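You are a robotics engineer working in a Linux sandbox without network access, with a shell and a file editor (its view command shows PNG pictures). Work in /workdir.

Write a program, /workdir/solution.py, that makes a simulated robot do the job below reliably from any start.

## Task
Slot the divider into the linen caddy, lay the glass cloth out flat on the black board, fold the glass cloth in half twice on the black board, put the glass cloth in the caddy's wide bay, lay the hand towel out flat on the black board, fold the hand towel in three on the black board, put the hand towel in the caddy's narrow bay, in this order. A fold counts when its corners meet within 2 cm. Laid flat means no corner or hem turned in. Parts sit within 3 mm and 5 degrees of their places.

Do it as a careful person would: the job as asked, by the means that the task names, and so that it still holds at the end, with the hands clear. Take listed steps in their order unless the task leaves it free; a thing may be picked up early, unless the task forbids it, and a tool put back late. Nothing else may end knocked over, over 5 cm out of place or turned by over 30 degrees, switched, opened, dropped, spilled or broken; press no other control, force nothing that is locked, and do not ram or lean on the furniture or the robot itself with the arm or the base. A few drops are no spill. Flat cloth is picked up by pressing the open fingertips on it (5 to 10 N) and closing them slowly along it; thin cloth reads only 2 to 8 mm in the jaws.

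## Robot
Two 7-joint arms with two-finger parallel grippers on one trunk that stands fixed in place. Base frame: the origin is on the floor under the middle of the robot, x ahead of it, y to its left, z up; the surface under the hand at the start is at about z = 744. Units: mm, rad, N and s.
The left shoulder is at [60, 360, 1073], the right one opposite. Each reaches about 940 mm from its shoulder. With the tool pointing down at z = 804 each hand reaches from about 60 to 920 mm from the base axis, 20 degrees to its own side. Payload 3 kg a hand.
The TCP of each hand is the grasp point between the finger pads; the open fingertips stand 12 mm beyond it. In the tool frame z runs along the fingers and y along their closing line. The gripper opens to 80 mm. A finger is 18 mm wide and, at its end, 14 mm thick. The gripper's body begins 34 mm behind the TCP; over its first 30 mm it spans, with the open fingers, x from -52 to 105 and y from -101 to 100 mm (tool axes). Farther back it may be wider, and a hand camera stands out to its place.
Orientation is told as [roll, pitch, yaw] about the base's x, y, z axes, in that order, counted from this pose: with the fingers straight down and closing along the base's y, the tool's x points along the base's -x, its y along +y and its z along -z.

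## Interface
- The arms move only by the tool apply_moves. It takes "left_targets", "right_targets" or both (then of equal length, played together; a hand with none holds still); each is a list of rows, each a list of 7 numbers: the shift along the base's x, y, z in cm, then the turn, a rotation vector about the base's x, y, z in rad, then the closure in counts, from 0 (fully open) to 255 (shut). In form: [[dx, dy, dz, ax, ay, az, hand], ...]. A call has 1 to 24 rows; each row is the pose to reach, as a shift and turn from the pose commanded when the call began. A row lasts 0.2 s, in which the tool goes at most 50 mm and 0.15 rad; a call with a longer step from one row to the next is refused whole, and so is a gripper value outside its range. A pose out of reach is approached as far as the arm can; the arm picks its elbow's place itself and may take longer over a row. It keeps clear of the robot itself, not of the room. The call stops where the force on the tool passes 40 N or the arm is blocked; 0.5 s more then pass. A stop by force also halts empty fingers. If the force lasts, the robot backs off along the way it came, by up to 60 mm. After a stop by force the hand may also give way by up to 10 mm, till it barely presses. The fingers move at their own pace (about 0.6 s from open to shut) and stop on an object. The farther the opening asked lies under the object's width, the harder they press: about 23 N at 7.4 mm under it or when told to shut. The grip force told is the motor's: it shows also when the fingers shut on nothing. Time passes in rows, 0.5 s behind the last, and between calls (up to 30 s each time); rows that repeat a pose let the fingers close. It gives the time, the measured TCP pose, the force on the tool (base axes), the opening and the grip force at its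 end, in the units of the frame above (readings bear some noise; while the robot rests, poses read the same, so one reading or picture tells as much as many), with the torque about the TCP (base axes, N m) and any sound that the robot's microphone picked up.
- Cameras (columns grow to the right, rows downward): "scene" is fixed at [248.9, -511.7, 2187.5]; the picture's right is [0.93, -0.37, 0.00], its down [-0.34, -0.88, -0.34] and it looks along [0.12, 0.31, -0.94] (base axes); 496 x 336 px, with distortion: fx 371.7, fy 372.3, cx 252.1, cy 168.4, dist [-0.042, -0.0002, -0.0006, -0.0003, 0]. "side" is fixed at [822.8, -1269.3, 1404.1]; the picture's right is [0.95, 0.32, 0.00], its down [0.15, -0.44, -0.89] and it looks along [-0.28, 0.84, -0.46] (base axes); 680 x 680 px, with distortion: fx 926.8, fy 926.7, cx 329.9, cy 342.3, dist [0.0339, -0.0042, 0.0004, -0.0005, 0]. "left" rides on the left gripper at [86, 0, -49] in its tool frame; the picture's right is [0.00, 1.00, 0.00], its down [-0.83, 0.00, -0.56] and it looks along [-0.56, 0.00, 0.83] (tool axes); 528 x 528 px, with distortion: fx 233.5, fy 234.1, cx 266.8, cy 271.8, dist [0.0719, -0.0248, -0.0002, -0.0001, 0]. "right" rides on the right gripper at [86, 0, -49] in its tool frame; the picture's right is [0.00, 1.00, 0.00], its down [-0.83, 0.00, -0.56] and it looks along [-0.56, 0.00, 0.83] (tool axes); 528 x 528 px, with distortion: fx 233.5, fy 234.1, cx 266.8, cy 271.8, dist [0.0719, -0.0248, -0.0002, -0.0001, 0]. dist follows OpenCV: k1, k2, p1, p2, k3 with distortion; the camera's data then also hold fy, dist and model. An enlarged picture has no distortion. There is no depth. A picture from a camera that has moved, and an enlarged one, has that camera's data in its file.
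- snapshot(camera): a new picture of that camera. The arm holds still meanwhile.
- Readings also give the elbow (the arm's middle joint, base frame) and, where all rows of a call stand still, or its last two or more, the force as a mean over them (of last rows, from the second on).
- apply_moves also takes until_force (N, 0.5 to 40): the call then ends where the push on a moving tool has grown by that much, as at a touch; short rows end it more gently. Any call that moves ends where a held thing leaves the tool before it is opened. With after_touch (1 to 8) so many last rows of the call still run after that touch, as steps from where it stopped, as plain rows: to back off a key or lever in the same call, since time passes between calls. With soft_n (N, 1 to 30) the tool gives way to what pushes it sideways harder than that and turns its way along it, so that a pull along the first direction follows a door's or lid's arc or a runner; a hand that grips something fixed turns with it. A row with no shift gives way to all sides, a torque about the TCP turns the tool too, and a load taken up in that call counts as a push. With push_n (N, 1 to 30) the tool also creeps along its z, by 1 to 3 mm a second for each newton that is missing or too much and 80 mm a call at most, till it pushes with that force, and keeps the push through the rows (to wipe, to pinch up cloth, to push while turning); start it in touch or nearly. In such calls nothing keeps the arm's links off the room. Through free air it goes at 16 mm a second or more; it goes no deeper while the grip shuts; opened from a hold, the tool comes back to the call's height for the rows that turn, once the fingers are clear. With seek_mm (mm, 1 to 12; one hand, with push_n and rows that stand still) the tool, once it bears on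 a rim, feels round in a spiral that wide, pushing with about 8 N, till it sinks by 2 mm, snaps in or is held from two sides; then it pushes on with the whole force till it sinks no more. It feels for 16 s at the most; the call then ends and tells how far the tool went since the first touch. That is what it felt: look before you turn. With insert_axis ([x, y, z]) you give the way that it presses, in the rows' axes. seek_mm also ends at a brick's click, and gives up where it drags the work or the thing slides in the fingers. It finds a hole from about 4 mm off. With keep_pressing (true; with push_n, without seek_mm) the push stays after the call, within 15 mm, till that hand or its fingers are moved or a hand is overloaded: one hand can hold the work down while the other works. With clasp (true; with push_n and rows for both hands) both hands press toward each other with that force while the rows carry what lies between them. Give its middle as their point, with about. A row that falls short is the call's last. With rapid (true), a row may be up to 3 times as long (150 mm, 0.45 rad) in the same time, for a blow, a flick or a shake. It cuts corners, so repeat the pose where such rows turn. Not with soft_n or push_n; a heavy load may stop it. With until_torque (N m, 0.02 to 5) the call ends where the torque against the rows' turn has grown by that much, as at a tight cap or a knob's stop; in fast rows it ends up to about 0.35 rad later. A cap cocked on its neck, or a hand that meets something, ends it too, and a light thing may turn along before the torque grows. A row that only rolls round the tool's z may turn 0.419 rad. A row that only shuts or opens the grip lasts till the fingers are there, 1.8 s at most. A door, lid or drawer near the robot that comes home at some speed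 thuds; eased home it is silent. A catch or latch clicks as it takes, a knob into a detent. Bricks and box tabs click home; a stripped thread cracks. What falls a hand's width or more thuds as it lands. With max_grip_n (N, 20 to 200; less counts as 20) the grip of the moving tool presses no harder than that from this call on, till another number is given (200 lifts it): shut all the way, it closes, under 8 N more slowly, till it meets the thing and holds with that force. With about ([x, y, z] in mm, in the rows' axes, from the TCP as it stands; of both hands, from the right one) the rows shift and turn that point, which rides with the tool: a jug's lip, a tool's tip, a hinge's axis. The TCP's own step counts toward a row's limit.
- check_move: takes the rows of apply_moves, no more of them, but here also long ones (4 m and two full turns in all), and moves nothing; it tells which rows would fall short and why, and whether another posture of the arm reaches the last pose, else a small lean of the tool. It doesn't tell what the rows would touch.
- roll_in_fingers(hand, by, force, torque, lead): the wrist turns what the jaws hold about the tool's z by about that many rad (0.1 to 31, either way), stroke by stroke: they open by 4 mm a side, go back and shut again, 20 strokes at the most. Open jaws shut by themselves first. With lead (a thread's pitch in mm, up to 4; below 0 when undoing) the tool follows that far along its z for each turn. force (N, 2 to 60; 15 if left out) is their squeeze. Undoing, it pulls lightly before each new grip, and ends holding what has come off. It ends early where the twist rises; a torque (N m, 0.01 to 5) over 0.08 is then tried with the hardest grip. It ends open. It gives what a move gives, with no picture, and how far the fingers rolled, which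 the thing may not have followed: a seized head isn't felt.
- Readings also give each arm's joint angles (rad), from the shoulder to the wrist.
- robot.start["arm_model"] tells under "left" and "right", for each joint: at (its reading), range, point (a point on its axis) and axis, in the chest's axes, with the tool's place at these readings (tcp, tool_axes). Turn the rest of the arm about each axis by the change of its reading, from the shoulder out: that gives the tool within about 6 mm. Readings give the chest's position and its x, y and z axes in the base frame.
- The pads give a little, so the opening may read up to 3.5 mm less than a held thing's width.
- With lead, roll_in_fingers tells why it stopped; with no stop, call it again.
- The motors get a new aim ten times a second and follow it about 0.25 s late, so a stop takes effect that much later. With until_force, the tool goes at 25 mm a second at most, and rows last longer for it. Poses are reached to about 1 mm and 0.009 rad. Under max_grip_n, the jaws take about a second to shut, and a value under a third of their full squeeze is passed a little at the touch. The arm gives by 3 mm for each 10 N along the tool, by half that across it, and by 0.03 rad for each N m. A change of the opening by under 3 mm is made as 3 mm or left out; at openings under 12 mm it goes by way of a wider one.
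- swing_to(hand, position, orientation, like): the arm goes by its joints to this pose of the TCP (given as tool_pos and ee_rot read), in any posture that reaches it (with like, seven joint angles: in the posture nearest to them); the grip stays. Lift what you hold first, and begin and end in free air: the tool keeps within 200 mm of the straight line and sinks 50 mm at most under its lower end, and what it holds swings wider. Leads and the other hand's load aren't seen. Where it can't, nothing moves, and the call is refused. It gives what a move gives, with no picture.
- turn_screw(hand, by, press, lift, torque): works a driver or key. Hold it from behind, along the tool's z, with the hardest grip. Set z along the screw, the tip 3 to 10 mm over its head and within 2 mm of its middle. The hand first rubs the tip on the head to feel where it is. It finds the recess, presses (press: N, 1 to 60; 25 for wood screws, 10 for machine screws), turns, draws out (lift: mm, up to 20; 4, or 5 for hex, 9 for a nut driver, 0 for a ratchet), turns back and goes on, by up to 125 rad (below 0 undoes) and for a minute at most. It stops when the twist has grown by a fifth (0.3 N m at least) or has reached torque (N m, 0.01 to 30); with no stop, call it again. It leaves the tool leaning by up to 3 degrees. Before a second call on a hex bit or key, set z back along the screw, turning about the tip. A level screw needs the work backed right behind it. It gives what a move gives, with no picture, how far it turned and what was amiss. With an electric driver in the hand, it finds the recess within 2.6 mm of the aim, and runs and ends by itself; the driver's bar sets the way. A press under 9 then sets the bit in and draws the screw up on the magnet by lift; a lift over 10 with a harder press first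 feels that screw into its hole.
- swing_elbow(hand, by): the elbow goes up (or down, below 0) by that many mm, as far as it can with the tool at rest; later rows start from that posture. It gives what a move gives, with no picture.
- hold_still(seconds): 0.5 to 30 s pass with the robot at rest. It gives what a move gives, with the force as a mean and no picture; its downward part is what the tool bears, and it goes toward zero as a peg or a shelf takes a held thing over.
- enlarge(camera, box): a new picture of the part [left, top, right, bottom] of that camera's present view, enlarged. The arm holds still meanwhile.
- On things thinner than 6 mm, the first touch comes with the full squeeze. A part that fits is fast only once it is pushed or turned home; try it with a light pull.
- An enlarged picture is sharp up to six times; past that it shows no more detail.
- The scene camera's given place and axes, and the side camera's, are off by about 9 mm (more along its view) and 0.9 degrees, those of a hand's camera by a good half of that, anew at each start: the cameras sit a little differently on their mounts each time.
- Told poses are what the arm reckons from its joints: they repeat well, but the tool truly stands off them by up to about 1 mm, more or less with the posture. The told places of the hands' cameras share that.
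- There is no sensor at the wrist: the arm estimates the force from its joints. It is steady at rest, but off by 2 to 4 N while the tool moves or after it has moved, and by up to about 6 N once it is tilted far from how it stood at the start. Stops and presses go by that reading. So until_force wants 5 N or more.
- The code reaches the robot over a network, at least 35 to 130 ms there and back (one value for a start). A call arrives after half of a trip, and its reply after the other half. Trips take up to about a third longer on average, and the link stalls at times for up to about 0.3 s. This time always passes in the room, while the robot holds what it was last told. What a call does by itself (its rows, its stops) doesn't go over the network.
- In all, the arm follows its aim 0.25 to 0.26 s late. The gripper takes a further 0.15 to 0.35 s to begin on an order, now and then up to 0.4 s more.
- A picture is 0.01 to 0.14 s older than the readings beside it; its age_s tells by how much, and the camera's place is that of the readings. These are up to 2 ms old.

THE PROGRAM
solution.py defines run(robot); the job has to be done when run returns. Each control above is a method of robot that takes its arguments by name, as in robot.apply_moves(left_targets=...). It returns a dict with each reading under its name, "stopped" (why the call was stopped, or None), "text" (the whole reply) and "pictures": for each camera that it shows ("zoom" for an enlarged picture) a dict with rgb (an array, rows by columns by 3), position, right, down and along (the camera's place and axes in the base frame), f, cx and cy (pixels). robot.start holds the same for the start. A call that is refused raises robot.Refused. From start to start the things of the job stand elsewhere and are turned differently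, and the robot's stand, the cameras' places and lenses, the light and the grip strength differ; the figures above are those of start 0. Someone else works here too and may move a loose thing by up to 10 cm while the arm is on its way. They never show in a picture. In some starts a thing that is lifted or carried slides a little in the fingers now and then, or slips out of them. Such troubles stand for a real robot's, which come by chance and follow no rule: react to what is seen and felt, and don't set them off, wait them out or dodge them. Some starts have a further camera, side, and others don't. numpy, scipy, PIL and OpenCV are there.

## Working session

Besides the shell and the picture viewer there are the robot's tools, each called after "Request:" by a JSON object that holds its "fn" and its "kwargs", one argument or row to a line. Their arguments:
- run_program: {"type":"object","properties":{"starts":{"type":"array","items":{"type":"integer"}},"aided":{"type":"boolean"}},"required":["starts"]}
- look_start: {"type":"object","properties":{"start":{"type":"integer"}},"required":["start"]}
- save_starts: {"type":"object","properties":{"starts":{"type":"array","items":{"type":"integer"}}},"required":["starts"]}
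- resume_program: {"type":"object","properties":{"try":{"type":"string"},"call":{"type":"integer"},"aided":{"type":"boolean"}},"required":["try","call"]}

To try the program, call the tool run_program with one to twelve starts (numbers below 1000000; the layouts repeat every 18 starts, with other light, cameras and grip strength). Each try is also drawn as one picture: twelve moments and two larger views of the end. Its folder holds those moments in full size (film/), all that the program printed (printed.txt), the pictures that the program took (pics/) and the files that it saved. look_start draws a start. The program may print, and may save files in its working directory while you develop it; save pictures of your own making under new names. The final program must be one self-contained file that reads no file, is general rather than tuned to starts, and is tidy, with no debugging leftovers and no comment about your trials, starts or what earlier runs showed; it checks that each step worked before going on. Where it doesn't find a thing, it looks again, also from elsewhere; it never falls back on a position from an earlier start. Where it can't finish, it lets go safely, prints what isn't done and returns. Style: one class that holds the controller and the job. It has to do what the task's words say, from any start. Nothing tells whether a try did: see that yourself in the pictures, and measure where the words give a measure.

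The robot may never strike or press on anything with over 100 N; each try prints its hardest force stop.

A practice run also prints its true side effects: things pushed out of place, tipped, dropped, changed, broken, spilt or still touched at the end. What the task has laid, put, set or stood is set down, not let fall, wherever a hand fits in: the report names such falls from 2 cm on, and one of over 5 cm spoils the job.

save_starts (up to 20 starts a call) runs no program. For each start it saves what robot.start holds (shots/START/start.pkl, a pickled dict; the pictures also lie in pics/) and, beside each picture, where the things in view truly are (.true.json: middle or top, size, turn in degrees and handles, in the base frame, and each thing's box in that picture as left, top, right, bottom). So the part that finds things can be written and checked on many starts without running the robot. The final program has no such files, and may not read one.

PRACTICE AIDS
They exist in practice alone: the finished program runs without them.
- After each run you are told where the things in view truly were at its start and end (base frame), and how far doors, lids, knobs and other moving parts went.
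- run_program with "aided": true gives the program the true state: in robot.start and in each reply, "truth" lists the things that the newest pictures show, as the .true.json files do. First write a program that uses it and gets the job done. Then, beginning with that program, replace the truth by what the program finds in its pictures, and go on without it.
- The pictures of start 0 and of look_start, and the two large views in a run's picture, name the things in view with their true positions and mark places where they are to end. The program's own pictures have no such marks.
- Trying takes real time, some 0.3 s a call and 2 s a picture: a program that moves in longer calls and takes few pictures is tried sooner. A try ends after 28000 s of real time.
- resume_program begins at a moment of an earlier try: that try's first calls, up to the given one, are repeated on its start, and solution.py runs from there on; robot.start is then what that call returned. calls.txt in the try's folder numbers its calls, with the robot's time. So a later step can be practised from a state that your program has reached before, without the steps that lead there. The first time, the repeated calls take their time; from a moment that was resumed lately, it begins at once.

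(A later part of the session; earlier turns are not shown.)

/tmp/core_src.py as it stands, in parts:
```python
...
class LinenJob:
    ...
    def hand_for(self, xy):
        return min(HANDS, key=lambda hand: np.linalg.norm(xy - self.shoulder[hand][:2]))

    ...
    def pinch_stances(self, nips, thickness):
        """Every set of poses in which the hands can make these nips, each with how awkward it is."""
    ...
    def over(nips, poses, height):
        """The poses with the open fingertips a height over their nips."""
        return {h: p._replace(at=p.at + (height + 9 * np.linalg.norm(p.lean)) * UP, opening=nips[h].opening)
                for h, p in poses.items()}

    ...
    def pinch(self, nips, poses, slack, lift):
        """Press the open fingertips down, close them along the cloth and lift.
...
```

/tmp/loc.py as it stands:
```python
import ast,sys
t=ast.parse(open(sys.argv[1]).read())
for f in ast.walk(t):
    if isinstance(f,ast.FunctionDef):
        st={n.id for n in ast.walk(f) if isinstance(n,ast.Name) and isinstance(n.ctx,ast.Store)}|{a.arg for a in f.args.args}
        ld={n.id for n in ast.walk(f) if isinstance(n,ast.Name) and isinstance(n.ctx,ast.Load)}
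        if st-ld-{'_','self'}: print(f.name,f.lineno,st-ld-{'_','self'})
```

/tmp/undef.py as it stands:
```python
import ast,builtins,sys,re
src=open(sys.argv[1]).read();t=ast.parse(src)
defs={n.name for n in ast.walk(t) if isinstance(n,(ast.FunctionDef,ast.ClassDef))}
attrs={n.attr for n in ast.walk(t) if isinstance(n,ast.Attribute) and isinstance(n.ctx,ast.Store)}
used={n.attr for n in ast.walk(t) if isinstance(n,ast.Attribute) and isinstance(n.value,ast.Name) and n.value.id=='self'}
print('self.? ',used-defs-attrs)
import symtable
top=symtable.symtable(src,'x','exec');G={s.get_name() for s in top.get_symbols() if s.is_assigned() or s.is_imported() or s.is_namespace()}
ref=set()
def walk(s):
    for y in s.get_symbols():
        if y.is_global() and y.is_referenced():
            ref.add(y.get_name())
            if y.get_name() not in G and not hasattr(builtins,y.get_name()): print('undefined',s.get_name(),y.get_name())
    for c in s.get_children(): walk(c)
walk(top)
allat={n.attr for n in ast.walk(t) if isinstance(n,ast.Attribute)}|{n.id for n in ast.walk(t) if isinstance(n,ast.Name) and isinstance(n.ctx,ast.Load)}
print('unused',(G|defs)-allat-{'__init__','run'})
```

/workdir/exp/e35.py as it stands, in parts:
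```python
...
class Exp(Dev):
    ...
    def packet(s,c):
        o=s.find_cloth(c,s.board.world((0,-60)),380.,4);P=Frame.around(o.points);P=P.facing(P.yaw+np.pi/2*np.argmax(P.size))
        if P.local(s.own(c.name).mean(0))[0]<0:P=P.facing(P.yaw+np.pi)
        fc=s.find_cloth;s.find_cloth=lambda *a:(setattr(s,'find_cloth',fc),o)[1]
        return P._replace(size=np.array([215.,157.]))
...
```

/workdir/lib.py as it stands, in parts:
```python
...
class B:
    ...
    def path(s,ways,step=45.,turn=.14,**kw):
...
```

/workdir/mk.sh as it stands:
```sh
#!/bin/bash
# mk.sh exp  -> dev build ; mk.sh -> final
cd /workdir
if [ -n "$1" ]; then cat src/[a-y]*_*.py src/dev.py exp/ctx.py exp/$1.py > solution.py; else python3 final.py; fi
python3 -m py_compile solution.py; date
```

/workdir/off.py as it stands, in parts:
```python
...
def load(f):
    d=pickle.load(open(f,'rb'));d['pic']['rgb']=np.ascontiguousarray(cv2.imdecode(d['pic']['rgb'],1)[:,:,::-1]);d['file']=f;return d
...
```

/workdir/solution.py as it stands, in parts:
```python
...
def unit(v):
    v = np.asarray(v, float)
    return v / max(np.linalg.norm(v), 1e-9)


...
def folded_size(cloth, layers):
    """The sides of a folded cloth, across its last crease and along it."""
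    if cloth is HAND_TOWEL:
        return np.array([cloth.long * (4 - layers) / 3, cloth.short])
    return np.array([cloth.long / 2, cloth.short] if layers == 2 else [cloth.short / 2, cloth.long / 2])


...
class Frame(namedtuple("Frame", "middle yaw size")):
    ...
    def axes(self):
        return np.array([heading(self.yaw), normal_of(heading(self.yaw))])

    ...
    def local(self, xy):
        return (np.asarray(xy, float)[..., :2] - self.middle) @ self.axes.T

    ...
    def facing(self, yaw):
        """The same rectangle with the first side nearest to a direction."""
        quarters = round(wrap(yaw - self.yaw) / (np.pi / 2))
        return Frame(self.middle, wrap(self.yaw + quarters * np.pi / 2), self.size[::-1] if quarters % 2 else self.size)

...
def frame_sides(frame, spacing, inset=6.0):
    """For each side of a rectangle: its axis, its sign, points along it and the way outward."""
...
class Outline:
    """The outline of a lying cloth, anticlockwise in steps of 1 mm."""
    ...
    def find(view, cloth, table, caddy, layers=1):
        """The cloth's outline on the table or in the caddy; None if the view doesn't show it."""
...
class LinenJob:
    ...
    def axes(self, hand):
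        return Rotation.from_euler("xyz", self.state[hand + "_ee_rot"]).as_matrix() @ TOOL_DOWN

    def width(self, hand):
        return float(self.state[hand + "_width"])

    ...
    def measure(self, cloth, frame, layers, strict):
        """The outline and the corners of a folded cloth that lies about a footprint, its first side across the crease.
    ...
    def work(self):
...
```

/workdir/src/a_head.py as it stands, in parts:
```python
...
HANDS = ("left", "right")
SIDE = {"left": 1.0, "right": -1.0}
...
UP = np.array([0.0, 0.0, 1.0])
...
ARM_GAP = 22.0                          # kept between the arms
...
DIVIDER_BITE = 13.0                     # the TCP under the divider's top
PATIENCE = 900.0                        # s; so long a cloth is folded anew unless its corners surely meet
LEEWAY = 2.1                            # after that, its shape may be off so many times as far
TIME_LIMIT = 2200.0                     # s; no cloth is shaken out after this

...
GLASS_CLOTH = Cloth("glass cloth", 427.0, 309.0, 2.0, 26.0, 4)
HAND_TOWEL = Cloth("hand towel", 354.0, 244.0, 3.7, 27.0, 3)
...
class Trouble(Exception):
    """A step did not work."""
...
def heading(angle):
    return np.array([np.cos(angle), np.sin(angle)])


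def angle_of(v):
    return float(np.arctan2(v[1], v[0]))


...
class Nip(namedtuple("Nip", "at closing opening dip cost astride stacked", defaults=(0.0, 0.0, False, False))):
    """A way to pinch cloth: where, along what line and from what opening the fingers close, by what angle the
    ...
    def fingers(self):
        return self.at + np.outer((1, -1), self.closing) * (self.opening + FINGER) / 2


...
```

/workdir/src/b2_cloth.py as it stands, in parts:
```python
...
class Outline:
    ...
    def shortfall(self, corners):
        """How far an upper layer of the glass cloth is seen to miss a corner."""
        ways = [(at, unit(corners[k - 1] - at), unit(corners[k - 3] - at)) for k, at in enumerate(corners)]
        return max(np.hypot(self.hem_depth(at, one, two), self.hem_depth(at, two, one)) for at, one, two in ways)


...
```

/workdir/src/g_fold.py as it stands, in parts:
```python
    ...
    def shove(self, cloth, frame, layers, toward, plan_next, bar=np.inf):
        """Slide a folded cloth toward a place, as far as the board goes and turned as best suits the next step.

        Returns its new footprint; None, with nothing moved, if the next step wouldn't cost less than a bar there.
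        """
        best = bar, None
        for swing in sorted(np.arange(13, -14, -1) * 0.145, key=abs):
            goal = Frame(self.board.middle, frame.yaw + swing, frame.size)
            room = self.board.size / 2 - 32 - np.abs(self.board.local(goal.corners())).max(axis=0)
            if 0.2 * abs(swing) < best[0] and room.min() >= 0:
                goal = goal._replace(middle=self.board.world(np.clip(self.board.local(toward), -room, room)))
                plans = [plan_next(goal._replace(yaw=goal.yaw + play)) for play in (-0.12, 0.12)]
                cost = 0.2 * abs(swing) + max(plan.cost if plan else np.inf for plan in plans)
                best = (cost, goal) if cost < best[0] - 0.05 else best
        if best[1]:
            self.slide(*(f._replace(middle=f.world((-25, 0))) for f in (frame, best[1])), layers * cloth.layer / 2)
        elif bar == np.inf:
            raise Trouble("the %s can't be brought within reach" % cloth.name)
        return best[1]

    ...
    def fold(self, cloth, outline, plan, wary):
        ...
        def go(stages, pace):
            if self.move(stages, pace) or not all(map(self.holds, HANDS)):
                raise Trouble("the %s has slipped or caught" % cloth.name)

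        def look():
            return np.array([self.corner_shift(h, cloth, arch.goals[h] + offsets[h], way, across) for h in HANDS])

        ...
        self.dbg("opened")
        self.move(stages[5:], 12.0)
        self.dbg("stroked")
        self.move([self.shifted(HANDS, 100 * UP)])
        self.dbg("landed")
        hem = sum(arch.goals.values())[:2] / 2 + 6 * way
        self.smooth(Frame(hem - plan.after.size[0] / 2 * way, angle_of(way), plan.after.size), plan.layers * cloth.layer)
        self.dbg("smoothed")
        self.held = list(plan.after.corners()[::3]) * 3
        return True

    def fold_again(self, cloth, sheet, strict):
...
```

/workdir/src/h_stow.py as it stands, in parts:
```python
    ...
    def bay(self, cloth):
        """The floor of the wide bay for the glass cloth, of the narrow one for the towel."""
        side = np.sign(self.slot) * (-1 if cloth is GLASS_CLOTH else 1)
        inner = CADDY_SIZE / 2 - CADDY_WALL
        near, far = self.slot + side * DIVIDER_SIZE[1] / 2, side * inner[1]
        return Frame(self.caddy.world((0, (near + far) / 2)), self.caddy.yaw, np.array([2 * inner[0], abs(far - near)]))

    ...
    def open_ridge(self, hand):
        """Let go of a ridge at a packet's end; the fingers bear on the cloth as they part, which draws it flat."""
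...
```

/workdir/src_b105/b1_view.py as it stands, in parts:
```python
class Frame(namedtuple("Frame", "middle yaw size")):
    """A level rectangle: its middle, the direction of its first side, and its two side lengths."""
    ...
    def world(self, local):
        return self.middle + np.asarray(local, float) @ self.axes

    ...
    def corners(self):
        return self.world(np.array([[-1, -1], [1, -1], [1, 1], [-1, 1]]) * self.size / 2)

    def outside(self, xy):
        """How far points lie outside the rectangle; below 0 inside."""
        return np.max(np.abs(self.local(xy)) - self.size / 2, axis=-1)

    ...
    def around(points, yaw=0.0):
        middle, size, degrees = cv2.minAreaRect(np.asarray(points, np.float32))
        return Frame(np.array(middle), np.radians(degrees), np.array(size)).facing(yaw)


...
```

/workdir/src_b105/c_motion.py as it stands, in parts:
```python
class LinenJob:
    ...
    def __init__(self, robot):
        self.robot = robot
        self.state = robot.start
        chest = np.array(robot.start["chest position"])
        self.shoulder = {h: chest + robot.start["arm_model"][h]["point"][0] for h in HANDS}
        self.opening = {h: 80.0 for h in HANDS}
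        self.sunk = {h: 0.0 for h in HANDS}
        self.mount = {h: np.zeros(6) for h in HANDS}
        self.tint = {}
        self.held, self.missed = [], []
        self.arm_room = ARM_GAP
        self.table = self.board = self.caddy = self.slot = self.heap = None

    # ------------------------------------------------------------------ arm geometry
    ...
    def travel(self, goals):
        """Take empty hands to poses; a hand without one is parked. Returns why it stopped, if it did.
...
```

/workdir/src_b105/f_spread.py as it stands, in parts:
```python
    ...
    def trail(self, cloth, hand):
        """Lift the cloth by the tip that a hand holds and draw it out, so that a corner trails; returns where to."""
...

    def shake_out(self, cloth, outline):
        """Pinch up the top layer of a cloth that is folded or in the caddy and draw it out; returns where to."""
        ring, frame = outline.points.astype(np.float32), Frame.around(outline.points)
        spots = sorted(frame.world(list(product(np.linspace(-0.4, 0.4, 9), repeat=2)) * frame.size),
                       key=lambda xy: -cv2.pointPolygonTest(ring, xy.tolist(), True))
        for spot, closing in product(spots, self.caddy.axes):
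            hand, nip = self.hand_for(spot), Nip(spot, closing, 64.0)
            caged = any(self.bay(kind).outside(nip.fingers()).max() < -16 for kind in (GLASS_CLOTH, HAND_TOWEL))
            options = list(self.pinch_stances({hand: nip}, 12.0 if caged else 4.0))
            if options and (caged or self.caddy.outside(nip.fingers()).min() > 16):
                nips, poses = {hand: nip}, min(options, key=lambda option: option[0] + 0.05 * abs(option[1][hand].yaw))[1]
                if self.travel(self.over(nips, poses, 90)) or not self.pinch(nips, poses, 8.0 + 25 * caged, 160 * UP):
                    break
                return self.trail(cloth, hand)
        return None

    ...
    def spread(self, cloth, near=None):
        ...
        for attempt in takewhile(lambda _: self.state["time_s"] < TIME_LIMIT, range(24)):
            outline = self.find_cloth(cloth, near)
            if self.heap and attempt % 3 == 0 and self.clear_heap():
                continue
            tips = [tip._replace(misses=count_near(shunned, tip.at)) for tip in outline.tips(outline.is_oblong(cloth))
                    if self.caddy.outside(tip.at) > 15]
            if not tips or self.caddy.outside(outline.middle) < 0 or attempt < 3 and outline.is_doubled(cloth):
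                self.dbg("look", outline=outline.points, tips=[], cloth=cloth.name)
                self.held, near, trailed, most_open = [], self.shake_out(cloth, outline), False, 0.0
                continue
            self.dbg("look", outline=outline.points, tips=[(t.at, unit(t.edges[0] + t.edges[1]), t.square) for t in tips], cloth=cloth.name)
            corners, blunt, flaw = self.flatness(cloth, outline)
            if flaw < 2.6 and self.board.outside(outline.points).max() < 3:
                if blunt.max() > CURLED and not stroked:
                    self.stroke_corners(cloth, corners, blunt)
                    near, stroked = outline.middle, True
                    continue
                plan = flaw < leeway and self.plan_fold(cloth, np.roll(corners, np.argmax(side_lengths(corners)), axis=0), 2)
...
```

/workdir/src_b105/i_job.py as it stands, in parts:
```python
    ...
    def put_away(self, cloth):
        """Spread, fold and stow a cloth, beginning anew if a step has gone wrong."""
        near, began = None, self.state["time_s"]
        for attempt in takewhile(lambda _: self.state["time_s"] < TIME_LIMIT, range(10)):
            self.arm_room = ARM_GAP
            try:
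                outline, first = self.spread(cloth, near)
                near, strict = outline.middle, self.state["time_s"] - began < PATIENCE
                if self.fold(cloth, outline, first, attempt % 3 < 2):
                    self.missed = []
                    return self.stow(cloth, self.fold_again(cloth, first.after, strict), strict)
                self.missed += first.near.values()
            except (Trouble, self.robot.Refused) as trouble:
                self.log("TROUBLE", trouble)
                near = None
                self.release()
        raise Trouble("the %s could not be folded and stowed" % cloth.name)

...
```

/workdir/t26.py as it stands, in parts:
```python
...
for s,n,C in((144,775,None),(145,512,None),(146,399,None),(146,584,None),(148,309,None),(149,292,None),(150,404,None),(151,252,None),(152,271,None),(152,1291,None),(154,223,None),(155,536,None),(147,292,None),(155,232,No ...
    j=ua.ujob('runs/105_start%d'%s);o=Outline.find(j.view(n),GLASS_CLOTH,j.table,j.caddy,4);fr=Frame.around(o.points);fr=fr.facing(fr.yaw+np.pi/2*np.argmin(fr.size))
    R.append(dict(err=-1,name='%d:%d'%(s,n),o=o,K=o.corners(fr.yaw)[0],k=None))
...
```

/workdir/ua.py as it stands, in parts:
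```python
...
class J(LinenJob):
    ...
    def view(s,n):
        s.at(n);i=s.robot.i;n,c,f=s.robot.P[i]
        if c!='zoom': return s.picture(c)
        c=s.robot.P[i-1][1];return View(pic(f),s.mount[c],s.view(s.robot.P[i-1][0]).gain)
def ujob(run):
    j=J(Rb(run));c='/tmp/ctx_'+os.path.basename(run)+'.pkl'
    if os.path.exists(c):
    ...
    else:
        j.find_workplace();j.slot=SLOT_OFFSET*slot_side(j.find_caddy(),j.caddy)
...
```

View /workdir/view/a.png

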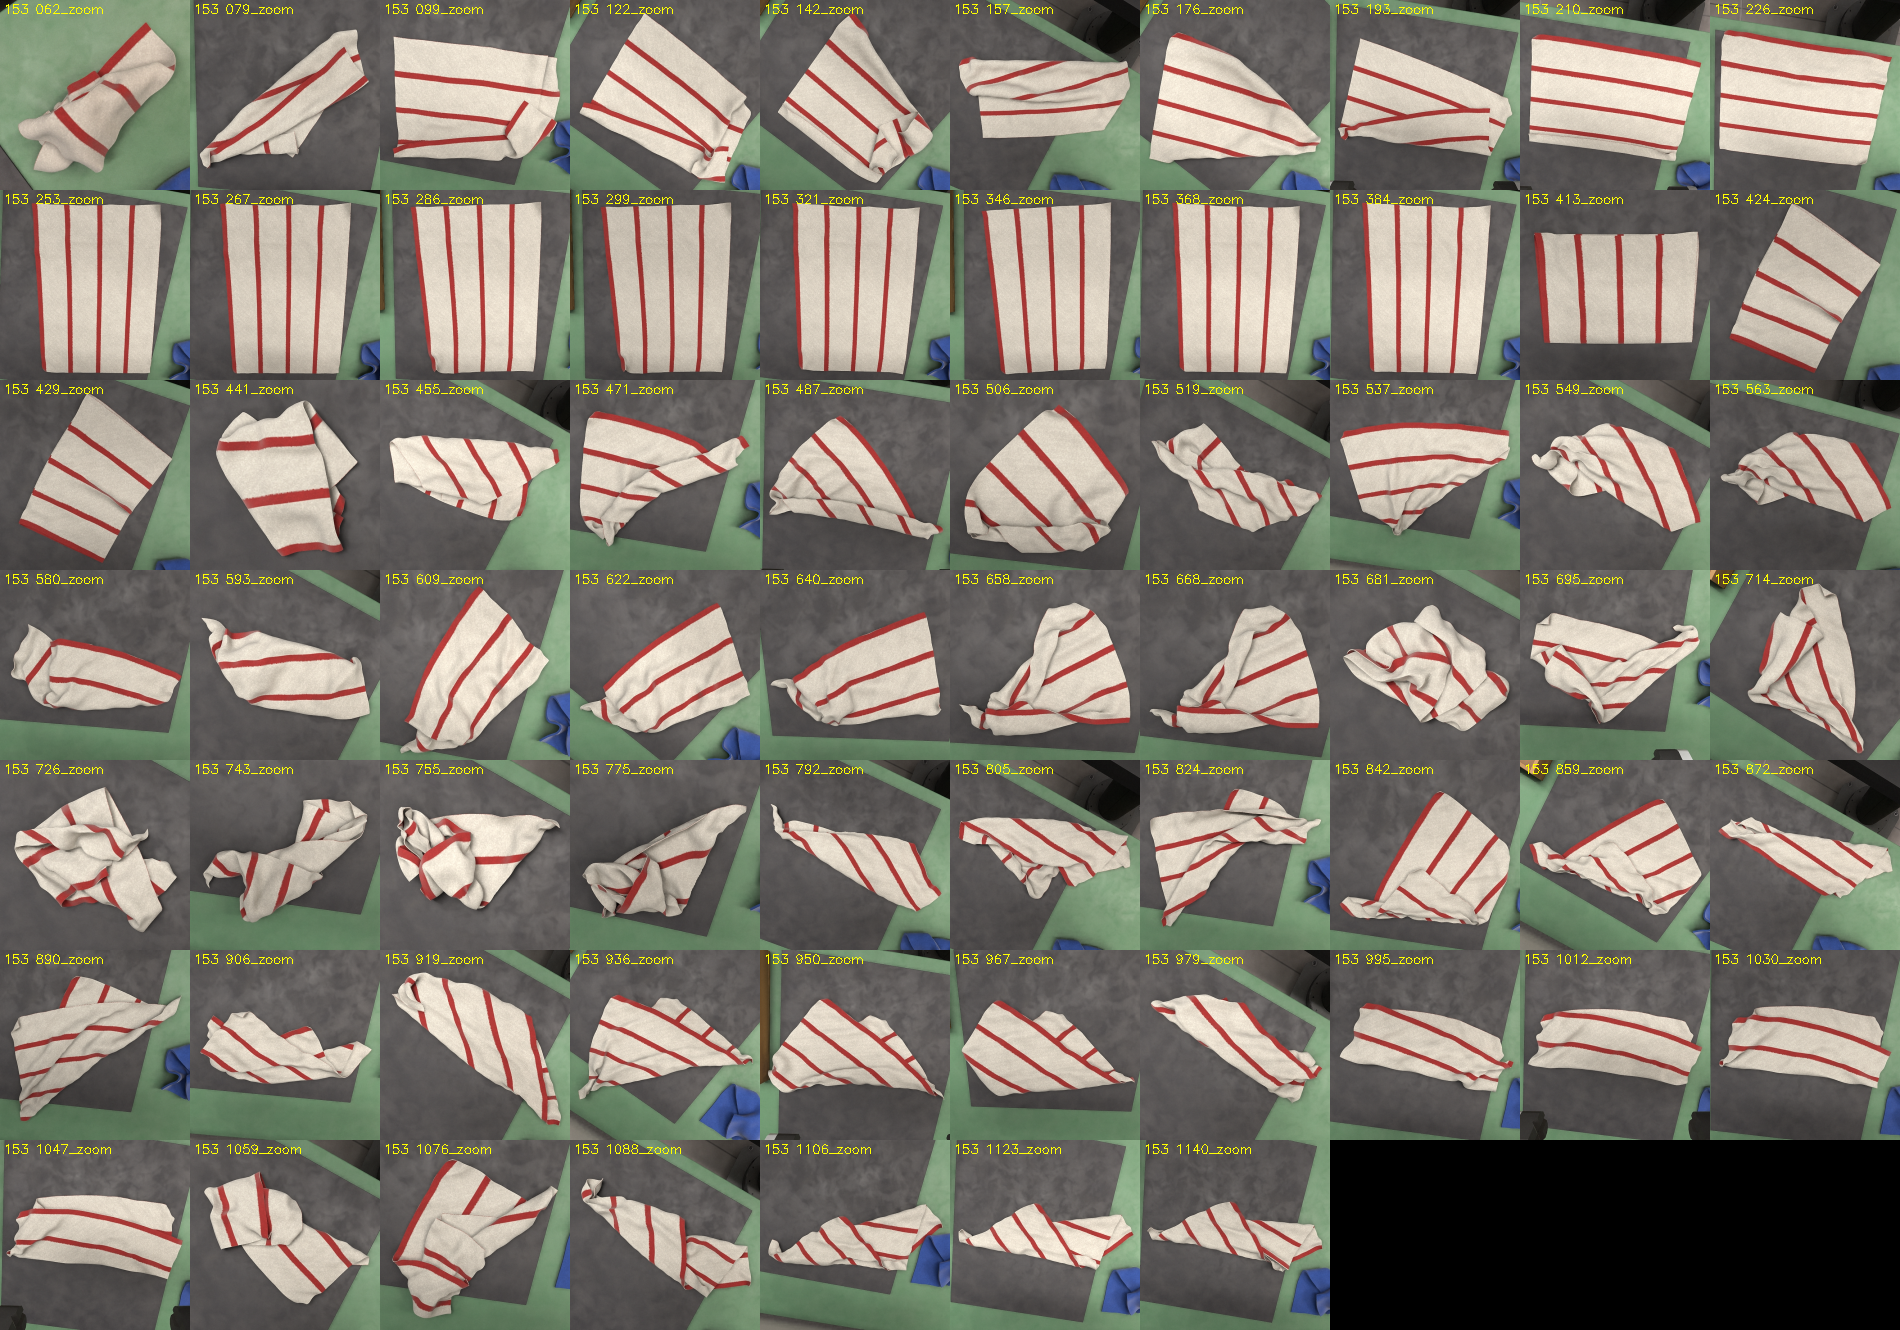

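```bash
cd /workdir && cat > /tmp/p.py <<'EOF'
import sys
sys.path.insert(0,'/workdir'); from sub import *
sub('src/a_head.py','PATIENCE = 900.0                        #','PATIENCE = 2200.0                       #')
sub('src/a_head.py','TIME_LIMIT = 2200.0 ','TIME_LIMIT = 4000.0 ')
sub('src/c_motion.py','''        self.arm_room = ARM_GAP
        self.table''','''        self.arm_room = ARM_GAP
        self.loose = 0.0    # the direction from a folded cloth's middle to a corner of its top layer
        self.table''')
sub('src/g_fold.py','''        self.held = list(plan.after.corners()[::3]) * 3
''','''        self.held = list(plan.after.corners()[::3]) * 3
        self.loose = angle_of(way + SIDE[(plan.loose or HANDS)[0]] * across)
''')
sub('src/g_fold.py','''layers * cloth.layer / 2)
        elif bar''','''layers * cloth.layer / 2)
            self.loose += best[1].yaw - frame.yaw
        elif bar''')
sub('src/h_stow.py','''            raise Trouble("the %s has slipped or caught" % cloth.name)
        self.open_ridge(hand)
''','''            raise Trouble("the %s has slipped or caught" % cloth.name)
        self.open_ridge(hand)
        self.loose += angle_of(plan.way) - plan.packet.yaw
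''')
rep('src/f_spread.py','shake_out','''
    def shake_out(self, cloth, outline, opening):
        """Pinch up a cloth that is folded or in the caddy near a loose corner and draw it out; returns where to.

        The less the fingers open, the likelier they take only the top layer.
        """
        def merit(xy):
            return xy @ heading(self.loose) + 3 * min(cv2.pointPolygonTest(ring, xy.tolist(), True), opening / 2 + 16)

        ring, frame = outline.points.astype(np.float32), Frame.around(outline.points)
        spots = frame.world(list(product(np.linspace(-0.4, 0.4, 17), repeat=2)) * frame.size)
        for spot, closing in product(sorted(spots, key=merit, reverse=True), self.caddy.axes):
            hand, nip = self.hand_for(spot), Nip(spot, closing, opening)
            caged = any(self.bay(kind).outside(nip.fingers()).max() < -16 for kind in (GLASS_CLOTH, HAND_TOWEL))
            options = list(self.pinch_stances({hand: nip}, 12.0 if caged else 4.0))
            if options and (caged or self.caddy.outside(nip.fingers()).min() > 16):
                nips, poses = {hand: nip}, min(options, key=lambda option: option[0] + 0.05 * abs(option[1][hand].yaw))[1]
                self.dbg("pair", nips={h: tuple(n) for h, n in nips.items()}, shake=opening, loose=float(self.loose), at=spot)
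                if self.travel(self.over(nips, poses, 90)) or not self.pinch(nips, poses, 8.0 + 25 * caged, 160 * UP):
                    break
                return self.trail(cloth, hand)
        return None
''')
sub('src/f_spread.py','''                self.held, near, trailed, most_open = [], self.shake_out(cloth, outline), False, 0.0
''','''                near = self.shake_out(cloth, outline, (26.0, 38.0, 64.0)[min(attempt, 2)])
                self.held, trailed, most_open = [], False, 0.0
''')
sub('src/i_job.py','''        near, began = None, self.state["time_s"]
''','''        near, patience = None, min(self.state["time_s"] + PATIENCE, TIME_LIMIT - 500)
''')
sub('src/i_job.py','''self.state["time_s"] - began < PATIENCE''','''self.state["time_s"] < patience''')
EOF
python3 /tmp/p.py; cat off.py | head -30; sed -n 46,149p src/c_motion.py; grep -n -B1 -A8 "def around" src/b1_view.py
```

```text
import glob,pickle,os,sys,time
import numpy as np,cv2
from mont import *
np.set_printoptions(precision=2,suppress=True,linewidth=200)
for f in sorted(glob.glob('/workdir/src/[a-y]*_*.py')): pass
_src=''.join(open(f).read() for f in sorted(glob.glob('/workdir/src/[a-y]*_*.py')))
open('/tmp/core_src.py','w').write(_src)
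exec(compile(_src,'/tmp/core_src.py','exec'))
def load(f):
    d=pickle.load(open(f,'rb'));d['pic']['rgb']=np.ascontiguousarray(cv2.imdecode(d['pic']['rgb'],1)[:,:,::-1]);d['file']=f;return d
def loadrun(r): return [load(f) for f in sorted(glob.glob(r+'/p*.pkl'))]
def vw(run,n):
    """View as the program saw it (zooms take the gain of the previous picture)"""
    d=load(run+'/p%04d.pkl'%n);e=d['extra'];c=d['cam'];v=View(d['pic'],e['mount'].get(c),e['tint'].get(c,1.))
    if d['pic']['f']>245 and c in HANDS:
        for m in range(n-1,n-4,-1):
            if os.path.exists(run+'/p%04d.pkl'%m): v.gain=vw(run,m)[0].gain;break
    else:
        rgb=v.rgb;top=is_green(cv2.blur(rgb,(5,5)))&prism_mask(v,Frame(*e['table']),TABLE_Z,TABLE_Z)
        if top.sum()>200:v.gain=v.gain*100/np.percentile(rgb[top][:,1],60)
    return v,d
def dbgs(run): return sorted((pickle.load(open(f,'rb')) for f in sorted(glob.glob(run+'/d*.pkl'))),key=lambda d:d['n'])
def sheet(tiles,n):
    tiles=tiles+[tiles[0]*0]*(-len(tiles)%n);cv2.imwrite('/workdir/view/a.png',np.vstack([np.hstack(tiles[i:i+n]) for i in range(0,len(tiles),n)]))
        return Pose(at, middle + wrap(yaw - middle), self.opening[hand], lean)

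    def yaws(self, hand, at, yaw, period=np.pi):
        """Those of the equivalent yaws that the wrist can take at a place."""
        bearing = self.bearing(hand, at)
        options = bearing + wrap(yaw - bearing, period) + period * np.arange(-2, 3)
        return [y for y in options if YAW_RANGE[0] <= SIDE[hand] * (y - bearing) <= YAW_RANGE[1]]

    def needed_lean(self, hand, at):
        """The least outward lean of the fingers with which a place is reached; None if there is none."""
        offset = np.asarray(at) - self.shoulder[hand]
        tilt = np.linspace(-0.7, 1.3, 401)
        out = np.hypot(*offset[:2]) - HAND_LENGTH * np.sin(tilt) - WRIST_OFFSET * np.cos(tilt)
        up = offset[2] + HAND_LENGTH * np.cos(tilt) - WRIST_OFFSET * np.sin(tilt)
        span = np.hypot(out, up)
        fits = tilt[(span <= WRIST_FAR) & (span >= WRIST_NEAR) & (out >= WRIST_OUT)]
        return float(fits[np.argmin(np.abs(fits))]) if len(fits) else None

    def lean_for(self, hand, at):
        tilt = self.needed_lean(hand, at)
        if tilt is None:
            raise Trouble("a place is out of the %s hand's reach" % hand)
        return lean_toward(heading(self.bearing(hand, at)) * tilt)

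    def wrist(self, hand, at, along):
        """Where the wrist is, from the shoulder, with the TCP at a place and the fingers along a direction."""
        offset = at - HAND_LENGTH * along - self.shoulder[hand]
        return offset - WRIST_OFFSET * unit(offset - (offset @ along) * along)

    def reaches(self, hand, pose):
        wrist = self.wrist(hand, pose.at, tool_axes(pose.yaw, pose.lean)[:, 2])
        twist = SIDE[hand] * (pose.yaw - self.bearing(hand, pose.at))
        return (WRIST_NEAR <= np.linalg.norm(wrist) <= WRIST_FAR and np.hypot(*wrist[:2]) >= WRIST_OUT
                and YAW_RANGE[0] <= twist <= YAW_RANGE[1])

    def uncramped(self, hand, pose):
        """The pose, moved away from the shoulder if the elbow can't fold that far."""
        wrist = self.wrist(hand, pose.at, tool_axes(pose.yaw, pose.lean)[:, 2])
        if np.linalg.norm(wrist) >= WRIST_NEAR:
            return pose
        lacking = np.sqrt((WRIST_NEAR + 12) ** 2 - wrist[2] ** 2) - np.hypot(*wrist[:2])
        return pose._replace(at=pose.at + at_height(lacking * unit(wrist[:2]), 0.0))

    def clears(self, pose):
        """Whether gripper and camera keep off the table and the caddy in a pose."""
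        under = pose.at + UNDERSIDE @ tool_axes(pose.yaw, pose.lean).T
        return bool(np.all(under[:, 2] > np.where(self.caddy.outside(under) < 6, RIM_Z + 1.5, BOARD_Z + 9)))

    def fitted(self, hand, point, yaw, lean, axis):
        """The pose with the fingertips at a point that leans about an axis no further than it must; or None."""
        for tilt in np.outer(np.arange(33) * 0.04, (1, -1)).ravel()[1:]:
            leaning = lean + tilt * axis
            pose = Pose(point - FINGERTIP * tool_axes(yaw, leaning)[:, 2], yaw, None, leaning)
            if self.reaches(hand, pose) and self.clears(pose):
                return pose
        return None

    def stance(self, points, yaws, dips=None, lean=0.0):
        """Poses that bring the fingertips of one hand or both to points; None if there are none.

        Hands that come close lean apart. With dips, a hand leans by these along its closing line and by no more.
        """
        best = None
        for splay in np.arange(5) * 0.08:
            poses = {}
            for hand, point in points.items():
                wish = lean + lean_toward(splay * unit(points.get(OTHER[hand], point) - point))
                axis = lean_toward(heading(yaws[hand] if dips else self.bearing(hand, point)))
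                poses[hand] = self.fitted(hand, point, yaws[hand], (wish @ axis) * axis + dips[hand] if dips else wish, axis)
                if poses[hand] is None:
                    return best
            spare = np.inf if len(poses) == 1 else self.arm_gap(poses) - self.arm_room
            if spare > max(30 - 100 * splay, 0):
                return poses
            best = best or (poses if spare > 0 else None)
        return best

    def arm_spheres(self, hand, pose):
        """Spheres (x, y, z, radius) that cover forearm, wrist, gripper and camera in a pose."""
        lean = self.lean_for(hand, pose.at) if pose.lean is None else pose.lean
        axes, shoulder = tool_axes(pose.yaw, lean), self.shoulder[hand]
        wrist = self.wrist(hand, pose.at, axes[:, 2])
        span, ahead = np.linalg.norm(wrist), unit(wrist)
        foot = (UPPER_ARM ** 2 - FOREARM ** 2 + span ** 2) / (2 * span)
        elbow = foot * ahead + np.sqrt(max(UPPER_ARM ** 2 - foot ** 2, 0)) * unit(UP - ahead[2] * ahead)
        plate = at_height(unit(normal_of(ahead)), 0.0)
        links = [[*(shoulder + wrist + t * (elbow - wrist) + aside * plate), radius]
                 for t, aside, radius in ((0, 0, 58), (0, 80, 50), (0.17, 75, 48), (0.35, 55, 48), (0.45, 0, 60),
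                                          (0.63, 0, 65), (0.8, 0, 80), (1, 0, 100))]
        return np.vstack([links, np.c_[pose.at + HAND_SPHERES[:, :3] @ axes.T, HAND_SPHERES[:, 3]]])

    def arm_gap(self, poses):
        """The clearance between the two arms in these poses."""
        a, b = (self.arm_spheres(hand, poses[hand]) for hand in HANDS)
        return float((np.linalg.norm(a[:, None, :3] - b[None, :, :3], axis=2) - a[:, None, 3] - b[None, :, 3]).min())

    # ------------------------------------------------------------------ moving

    def apply(self, rows, **options):
        """Play rows of (TCP, tool axes, opening) for one hand or both."""
        for hand, poses in rows.items():
            axes = self.axes(hand)
            origin = self.tcp(hand) + self.sunk[hand] * axes[:, 2]
            options[hand + "_targets"] = [
36-    @staticmethod
37:    def around(points, yaw=0.0):
38-        middle, size, degrees = cv2.minAreaRect(np.asarray(points, np.float32))
39-        return Frame(np.array(middle), np.radians(degrees), np.array(size)).facing(yaw)
40-
41-
42-class View:
43-    """A picture with its camera.
44-
45-    mount corrects a hand camera's told place (shift and turn, in its own axes); gain scales the colours.
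```

```bash
cd /workdir && cat > t28.py <<'EOF'
import ua
from ua import *
for s,n in((152,1291),(154,223),(155,232),(151,252),(148,309),(147,292)):
    j=ujob('runs/105_start%d'%s);o=Outline.find(j.view(n),GLASS_CLOTH,j.table,j.caddy,4);fr=Frame.around(o.points);fr=fr.facing(fr.yaw+np.pi/2*np.argmin(fr.size));K=o.corners(fr.yaw)[0]
    t=time.time();sf=o.shortfall(K);t=time.time()-t;j.find_cloth=lambda *a:o
    try: j.measure(GLASS_CLOTH,fr,4,True);r='ok'
    except Trouble: r='REJ'
    print(s,n,'shortfall %.1f (%.2fs)'%(sf,t),r,end=' | ')
    j.pinch=lambda *a:True;j.trail=lambda *a:1
    for k,op in((0,26.),(2,38.),(1,64.)):
        j.loose=angle_of(unit(K[k]-K[k-1])+unit(K[k]-K[k-3]));t=time.time();r=j.shake_out(GLASS_CLOTH,o,op);print(r,np.abs(fr.local(j.last['at'])-fr.local(K[k])).round(),'%.1fs'%(time.time()-t),end=' ')
    print()
    for cl in (GLASS_CLOTH,HAND_TOWEL):
        bay=j.bay(cl);f=Frame(bay.middle+30*bay.axes[0]*(cl is GLASS_CLOTH),bay.yaw,folded_size(cl,cl.layers)[::-1]);o.points=np.vstack([p for _,_,p,_ in frame_sides(f,2.,0.)]);o.points=cv2.convexHull(o.points.astype(np.float32))[:,0]
        if s in(152,154):
          for k in range(4):
            j.loose=bay.yaw+np.pi/4+k*np.pi/2;t=time.time();r=j.shake_out(cl,o,26.);print('   bay',cl.name[0],r,f.local(j.last['at']).round(),'%.1fs'%(time.time()-t),end='')
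          print()
EOF
python3 t28.py; ./mk.sh; python3 /tmp/undef.py; python3 /tmp/loc.py | tail -5; awk 'length>129' solution.py; diff /tmp/final_105.py solution.py; cat t24.py
```

```text
152 1291 shortfall 20.8 (0.42s) REJ | 1 [31. 30.] 0.0s 1 [34. 34.] 0.0s 1 [47. 43.] 0.0s 
   bay g 1 [75. 46.] 0.0s   bay g 1 [-75.  46.] 0.0s   bay g 1 [-75. -46.] 0.0s   bay g 1 [ 75. -46.] 0.0s
   bay h 1 [85. 29.] 0.0s   bay h 1 [-85.  29.] 0.0s   bay h 1 [-85. -30.] 0.0s   bay h 1 [ 85. -30.] 0.0s
154 223 shortfall 16.5 (0.43s) REJ | 1 [30. 33.] 0.0s 1 [32. 32.] 0.0s 1 [47. 56.] 0.0s 
   bay g 1 [75. 46.] 0.0s   bay g 1 [-75.  46.] 0.0s   bay g 1 [-75. -46.] 0.0s   bay g 1 [ 75. -46.] 0.0s
   bay h 1 [85. 30.] 0.0s   bay h 1 [-85.  30.] 0.0s   bay h 1 [-85. -30.] 0.0s   bay h 1 [ 85. -29.] 0.0s
155 232 shortfall 14.7 (0.41s) REJ | 1 [34. 32.] 0.0s 1 [30. 43.] 0.0s 1 [51. 42.] 0.0s 
151 252 shortfall 9.1 (0.42s) ok | 1 [31. 33.] 0.0s 1 [39. 39.] 0.0s 1 [47. 53.] 0.0s 
148 309 shortfall 7.8 (0.43s) ok | 1 [28. 27.] 0.0s 1 [32. 33.] 0.0s 1 [52. 55.] 0.0s 
147 292 shortfall 4.0 (0.43s) REJ | 1 [32. 35.] 0.0s 1 [37. 38.] 0.0s 1 [49. 51.] 0.0s 
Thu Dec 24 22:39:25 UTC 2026
65a66
> STRIPE = 11.5                           # so far the glass cloth's stripes reach in from its hems
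72c73
< PATIENCE = 900.0                        # s; so long a cloth is folded anew unless its corners surely meet
---
> PATIENCE = 2200.0                       # s; so long a cloth is folded anew unless its corners surely meet
74c75
< TIME_LIMIT = 2200.0                     # s; no cloth is shaken out after this
---
> TIME_LIMIT = 4000.0                     # s; no cloth is shaken out after this
696a698,714
>     def hem_depth(self, corner, along, inward):
>         """How far inside one edge, next to a corner, the innermost hem runs that shows; its stripe may give it away."""
>         runs, depths, slants = np.arange(-12, 12)[:, None] + 0.5, np.arange(-6, 44, 0.5), np.linspace(-0.35, 0.35, 15)
>         grids = corner + (31.5 + runs[..., None]) * along + (depths + slants[:, None, None] * runs)[..., None] * inward
>         colours = np.array([self.view.colours(grid, self.z) for grid in grids])
>         lines = np.abs(np.median(ndimage.gaussian_filter1d(np.log(colours[..., 2] + 8), 1.5, order=2), axis=1))
>         plain = lines.max(axis=0)
>         last = max(np.flatnonzero((plain > 0.007) & (plain == ndimage.maximum_filter1d(plain, 13))), default=0)
>         slant = lines[:, last].argmax()
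>         striped = np.median(redness(colours[slant, :, max(last - 14, 0):max(last - 4, 1)]), axis=0).max() > 0.3
>         return max(depths[last] - 15.5 * slants[slant] - STRIPE * striped, 0.0)
> 
>     def shortfall(self, corners):
>         """How far an upper layer of the glass cloth is seen to miss a corner."""
>         ways = [(at, unit(corners[k - 1] - at), unit(corners[k - 3] - at)) for k, at in enumerate(corners)]
>         return max(np.hypot(self.hem_depth(at, one, two), self.hem_depth(at, two, one)) for at, one, two in ways)
> 
719a738
>         self.loose = 0.0    # the direction from a folded cloth's middle to a corner of its top layer
1567,1568c1586,1593
<     def shake_out(self, cloth, outline):
<         """Pinch up the top layer of a cloth that is folded or in the caddy and draw it out; returns where to."""
---
>     def shake_out(self, cloth, outline, opening):
>         """Pinch up a cloth that is folded or in the caddy near a loose corner and draw it out; returns where to.
> 
>         The less the fingers open, the likelier they take only the top layer.
>         """
>         def merit(xy):
>             return xy @ heading(self.loose) + 3 * min(cv2.pointPolygonTest(ring, xy.tolist(), True), opening / 2 + 16)
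> 
1570,1573c1595,1597
<         spots = sorted(frame.world(list(product(np.linspace(-0.4, 0.4, 9), repeat=2)) * frame.size),
<                        key=lambda xy: -cv2.pointPolygonTest(ring, xy.tolist(), True))
<         for spot, closing in product(spots, self.caddy.axes):
<             hand, nip = self.hand_for(spot), Nip(spot, closing, 64.0)
---
>         spots = frame.world(list(product(np.linspace(-0.4, 0.4, 17), repeat=2)) * frame.size)
>         for spot, closing in product(sorted(spots, key=merit, reverse=True), self.caddy.axes):
>             hand, nip = self.hand_for(spot), Nip(spot, closing, opening)
1762c1786,1787
<                 self.held, near, trailed, most_open = [], self.shake_out(cloth, outline), False, 0.0
---
>                 near = self.shake_out(cloth, outline, (26.0, 38.0, 64.0)[min(attempt, 2)])
>                 self.held, trailed, most_open = [], False, 0.0
1800c1825,1826
<                 or max(skew_of(corners), outline.strays(corners)) > 12 * leeway):
---
>                 or max(skew_of(corners), outline.strays(corners)) > 12 * leeway
>                 or layers == 4 and outline.shortfall(corners) > 15.5 * leeway):
1827a1854
>             self.loose += best[1].yaw - frame.yaw
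1959a1987
>         self.loose = angle_of(way + SIDE[(plan.loose or HANDS)[0]] * across)
2059a2088
>         self.loose += angle_of(plan.way) - plan.packet.yaw
2069c2098
<         if max(abs(area - 1) / 0.055, (length - 1) / 0.075) > (1 if strict else LEEWAY) or outline.wrinkled() > 2300:
---
>         if max(abs(area - 1) / 0.055, (length - 1) / 0.075, outline.wrinkled() / 1050) > (1 if strict else LEEWAY):
2102c2131
<         near, began = None, self.state["time_s"]
---
>         near, patience = None, min(self.state["time_s"] + PATIENCE, TIME_LIMIT - 500)
2107c2136
<                 near, strict = outline.middle, self.state["time_s"] - began < PATIENCE
---
>                 near, strict = outline.middle, self.state["time_s"] < patience
import sys,glob,pickle,importlib.util,numpy as np,time
import off
from scipy.spatial.transform import Rotation
def mod(p,n):
    s=importlib.util.spec_from_file_location(n,p);m=importlib.util.module_from_spec(s);s.loader.exec_module(m);return m
A,B=mod('/tmp/solution_pre_tidy.py','a'),mod('solution.py','b')
class Done(Exception):pass
class Mock:
    class Refused(Exception):pass
    def __init__(s,w=4):
        s.w=w;s.start=pickle.load(open('shots/0/start.pkl','rb'));s.st=dict(s.start);s.st['stopped']=None;s.st['text']='';s.rec=[]
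    def apply_moves(s,**k):
        st=dict(s.st)
        for h in A.HANDS:
            r=k.get(h+'_targets')
            if r:
                s.rec+=r;a=np.array([[0]*7]+r)
                st[h+'_tool_pos']=np.array(st[h+'_tool_pos'])+10*a[-1,:3]
                st[h+'_ee_rot']=(Rotation.from_rotvec(a[-1,3:6])*Rotation.from_euler('xyz',st[h+'_ee_rot'])).as_euler('xyz')
                st[h+'_width']=max(80*(1-a[-1,6]/255),s.w);st[h+'_force']=[0,0,7.5*('push_n' in k)]
        s.st=st;return st
def job(M,run,n,cl,L,w=4):
    v,d=off.vw(run,n);j=M.LinenJob(Mock(w));e=d['extra']
    for k in('board','caddy','table'): setattr(j,k,M.Frame(*e[k]))
    j.slot=e['slot'];j.picture=lambda c:v;j.untwist=lambda:0;j.find_caddy=lambda:v
    cl=getattr(M,cl);o=M.Outline.find(v,cl,j.table,j.caddy,L);cnt=[0]
    def fc(*a):
        cnt[0]+=1
        if cnt[0]>2: raise Done
        return o
    j.find_cloth=fc;return j,o,cl
def both(tag,run,n,cl,L,fn,w=4):
    out=[]
    for M in(A,B):
        j,o,c=job(M,run,n,cl,L,w);why=''
        try: fn(M,j,o,c)
        except (Done,M.Trouble) as t: why=str(t)
        out.append(np.array(j.robot.rec))
    print(tag,run,n,len(out[0]),len(out[1]),out[0].shape==out[1].shape and (np.abs(out[0]-out[1]).max() if len(out[0]) else 0),why,flush=True)
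def sp(M,j,o,c):
    o,p=j.spread(c);j.fold(c,o,p,False)
runs=sorted(glob.glob('runs/101_*'))[int(sys.argv[1]):6:2]
for run in runs:
    D=off.dbgs(run);nm=lambda d:'GLASS_CLOTH' if 'glass' in d['truth']['name'] else 'HAND_TOWEL'
    for d in [x for x in D if x['tag']=='look'][:7]: both('spread',run,d['n'],nm(d),1,sp)
    for d in [x for x in D if x['tag']=='measured'][:3]:
        L=d['layers'];C=np.array(d['corners'])
        if L==2: both('fold',run,d['n'],nm(d),L,lambda M,j,o,c:j.fold_again(c,M.Frame.through(C),False))
        else: both('stow',run,d['n'],nm(d),L,lambda M,j,o,c:j.stow(c,M.Frame.through(C).facing(M.Frame.through(C).yaw+np.pi/2),False),12)
both('div',run,d['n'],nm(d),1,lambda M,j,o,c:(j.pick_up_fallen('right',M.Frame(np.array([500.,-50]),.3,np.array([288.,52])))),52)Traceback (most recent call last):
  File "/tmp/undef.py", line 2, in <module>
    src=open(sys.argv[1]).read();t=ast.parse(src)
             ~~~~~~~~^^^
IndexError: list index out of range
Traceback (most recent call last):
  File "/tmp/loc.py", line 2, in <module>
    t=ast.parse(open(sys.argv[1]).read())
                     ~~~~~~~~^^^
IndexError: list index out of range
```

```bash
cd /workdir && python3 /tmp/undef.py solution.py; python3 /tmp/loc.py solution.py | tail -5; cp solution.py /tmp/final_106.py; rm -rf src_b106; cp -r src src_b106
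for b in 102 103 104; do echo $b $(stat -c %y src_b$b | cut -c12-19) $(stat -c %y runs/${b}_*/solution.py runs/${b}_*/log.txt runs/${b}_*/film.png | cut -c12-19 | sort | sed -n '1p;$p') $(tail -qn1 runs/${b}_*/log.txt | tr '\n' ' '); done
sed -i 's#/tmp/solution_pre_tidy.py#/tmp/final_105.py#' t24.py; (timeout 100 python3 t24.py 0 2>&1 | cut -c1-150 | tail -32)
```

```text
self.?  {'closing', 'at', '_replace', 'goals', 'yaw'}
unused set()
102 16:21:56 00:00:00 17:25:49 [667 1124|3237] END [411 738|2221] END [665 1282|3702] END [419 730|2130] END [713 1262|3700] END [750 1305|3702] END [413 740|2148] END [805 1378|3647] END [440 776|2266] END [699 1222|3253] END [803 1344|3679] END [496 869|2410] END
103 17:50:12 00:00:00 18:49:38 [697 1255|3403] END [734 1311|3424] END [745 1379|3403] END [430 767|1771] END [613 1082|2406] END [658 1250|3409] END [438 800|2162] END [687 1328|3400] END [763 1337|3400] END [718 1357|3373] END [768 1382|3407] END [411 737|1714] END
104 19:59:54 00:00:00 19:58:20 [324 598|2359] END [495 464|1697] END [294 557|2358] END [363 622|2355] END [305 519|2353] END [372 633|2354] END [295 521|2369] END [351 633|2355] END [302 548|2353] END [361 574|2359] END [351 597|2350] END [383 633|2352] END
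spread runs/101_start100 51 212 212 0.0 
spread runs/101_start100 64 174 174 0.0 
spread runs/101_start100 92 276 276 0.0 
spread runs/101_start100 110 356 356 0.0 
spread runs/101_start100 128 225 225 0.0 
spread runs/101_start100 155 209 209 0.0 
spread runs/101_start100 249 207 207 0.0 
fold runs/101_start100 185 54 54 0.0 
fold runs/101_start100 193 0 0 0 the glass cloth isn't folded true
fold runs/101_start100 208 0 0 0 the glass cloth isn't folded true
spread runs/101_start102 48 294 294 0.0 
spread runs/101_start102 67 304 304 0.0 
spread runs/101_start102 86 246 246 0.0 
spread runs/101_start102 102 252 252 0.0 
spread runs/101_start102 117 230 230 0.0 
spread runs/101_start102 135 368 368 0.0 
spread runs/101_start102 151 213 213 0.0 
fold runs/101_start102 198 34 34 0.0 the glass cloth isn't folded true
fold runs/101_start102 209 122 122 0.0 
fold runs/101_start102 224 122 122 0.0 
spread runs/101_start104 79 188 188 0.0 
spread runs/101_start104 96 254 254 0.0 
spread runs/101_start104 114 268 268 0.0 
spread runs/101_start104 132 199 199 0.0 
spread runs/101_start104 145 248 248 0.0 
spread runs/101_start104 164 248 248 0.0 
```

```bash
cd /workdir && cp /tmp/final_106.py solution.py && cat >> solution.py <<'EOF'


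import sys, time


class TimedJob(LinenJob):
    """Practice only: the same job, reporting its retries and cut off by the wall clock."""
    began = time.time()

    def apply(self, rows, **options):
        if time.time() - self.began > 5600:
            raise TimeoutError("cut off by the practice wall clock at %.0f s" % self.state["time_s"])
        return super().apply(rows, **options)

    def release(self):
        print("%.0f s: %s" % (self.state["time_s"], sys.exc_info()[1] or "end"), flush=True)
        super().release()

    def shake_out(self, cloth, outline, opening):
        self.taken = None
        where = super().shake_out(cloth, outline, opening)
        print("%.0f s: shake-out from %.0f held %s" % (self.state["time_s"], opening, self.taken), flush=True)
        return where

    def trail(self, cloth, hand):
        self.taken = self.width(hand)
        return super().trail(cloth, hand)

    def spread(self, cloth, near=None):
        found = super().spread(cloth, near)
        print("%.0f s: %s flat" % (self.state["time_s"], cloth.name), flush=True)
        return found


def run(robot):
    job = TimedJob(robot)
    job.began = time.time()
    job.work()
EOF
python3 -m py_compile solution.py && python3 - <<'EOF'
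import pickle,solution as S
class R:
    class Refused(Exception):pass
    start=pickle.load(open('shots/0/start.pkl','rb'))
    def apply_moves(s,**k): raise s.Refused('x')
S.run(R())
EOF
```

```text
Stopped because x. Not done: slot the divider into the caddy; lay the glass cloth out flat; fold the glass cloth in half twice; put the glass cloth in the wide bay; lay the hand towel out flat; fold the hand towel in three; put the hand towel in the narrow bay.
0 s: end
```

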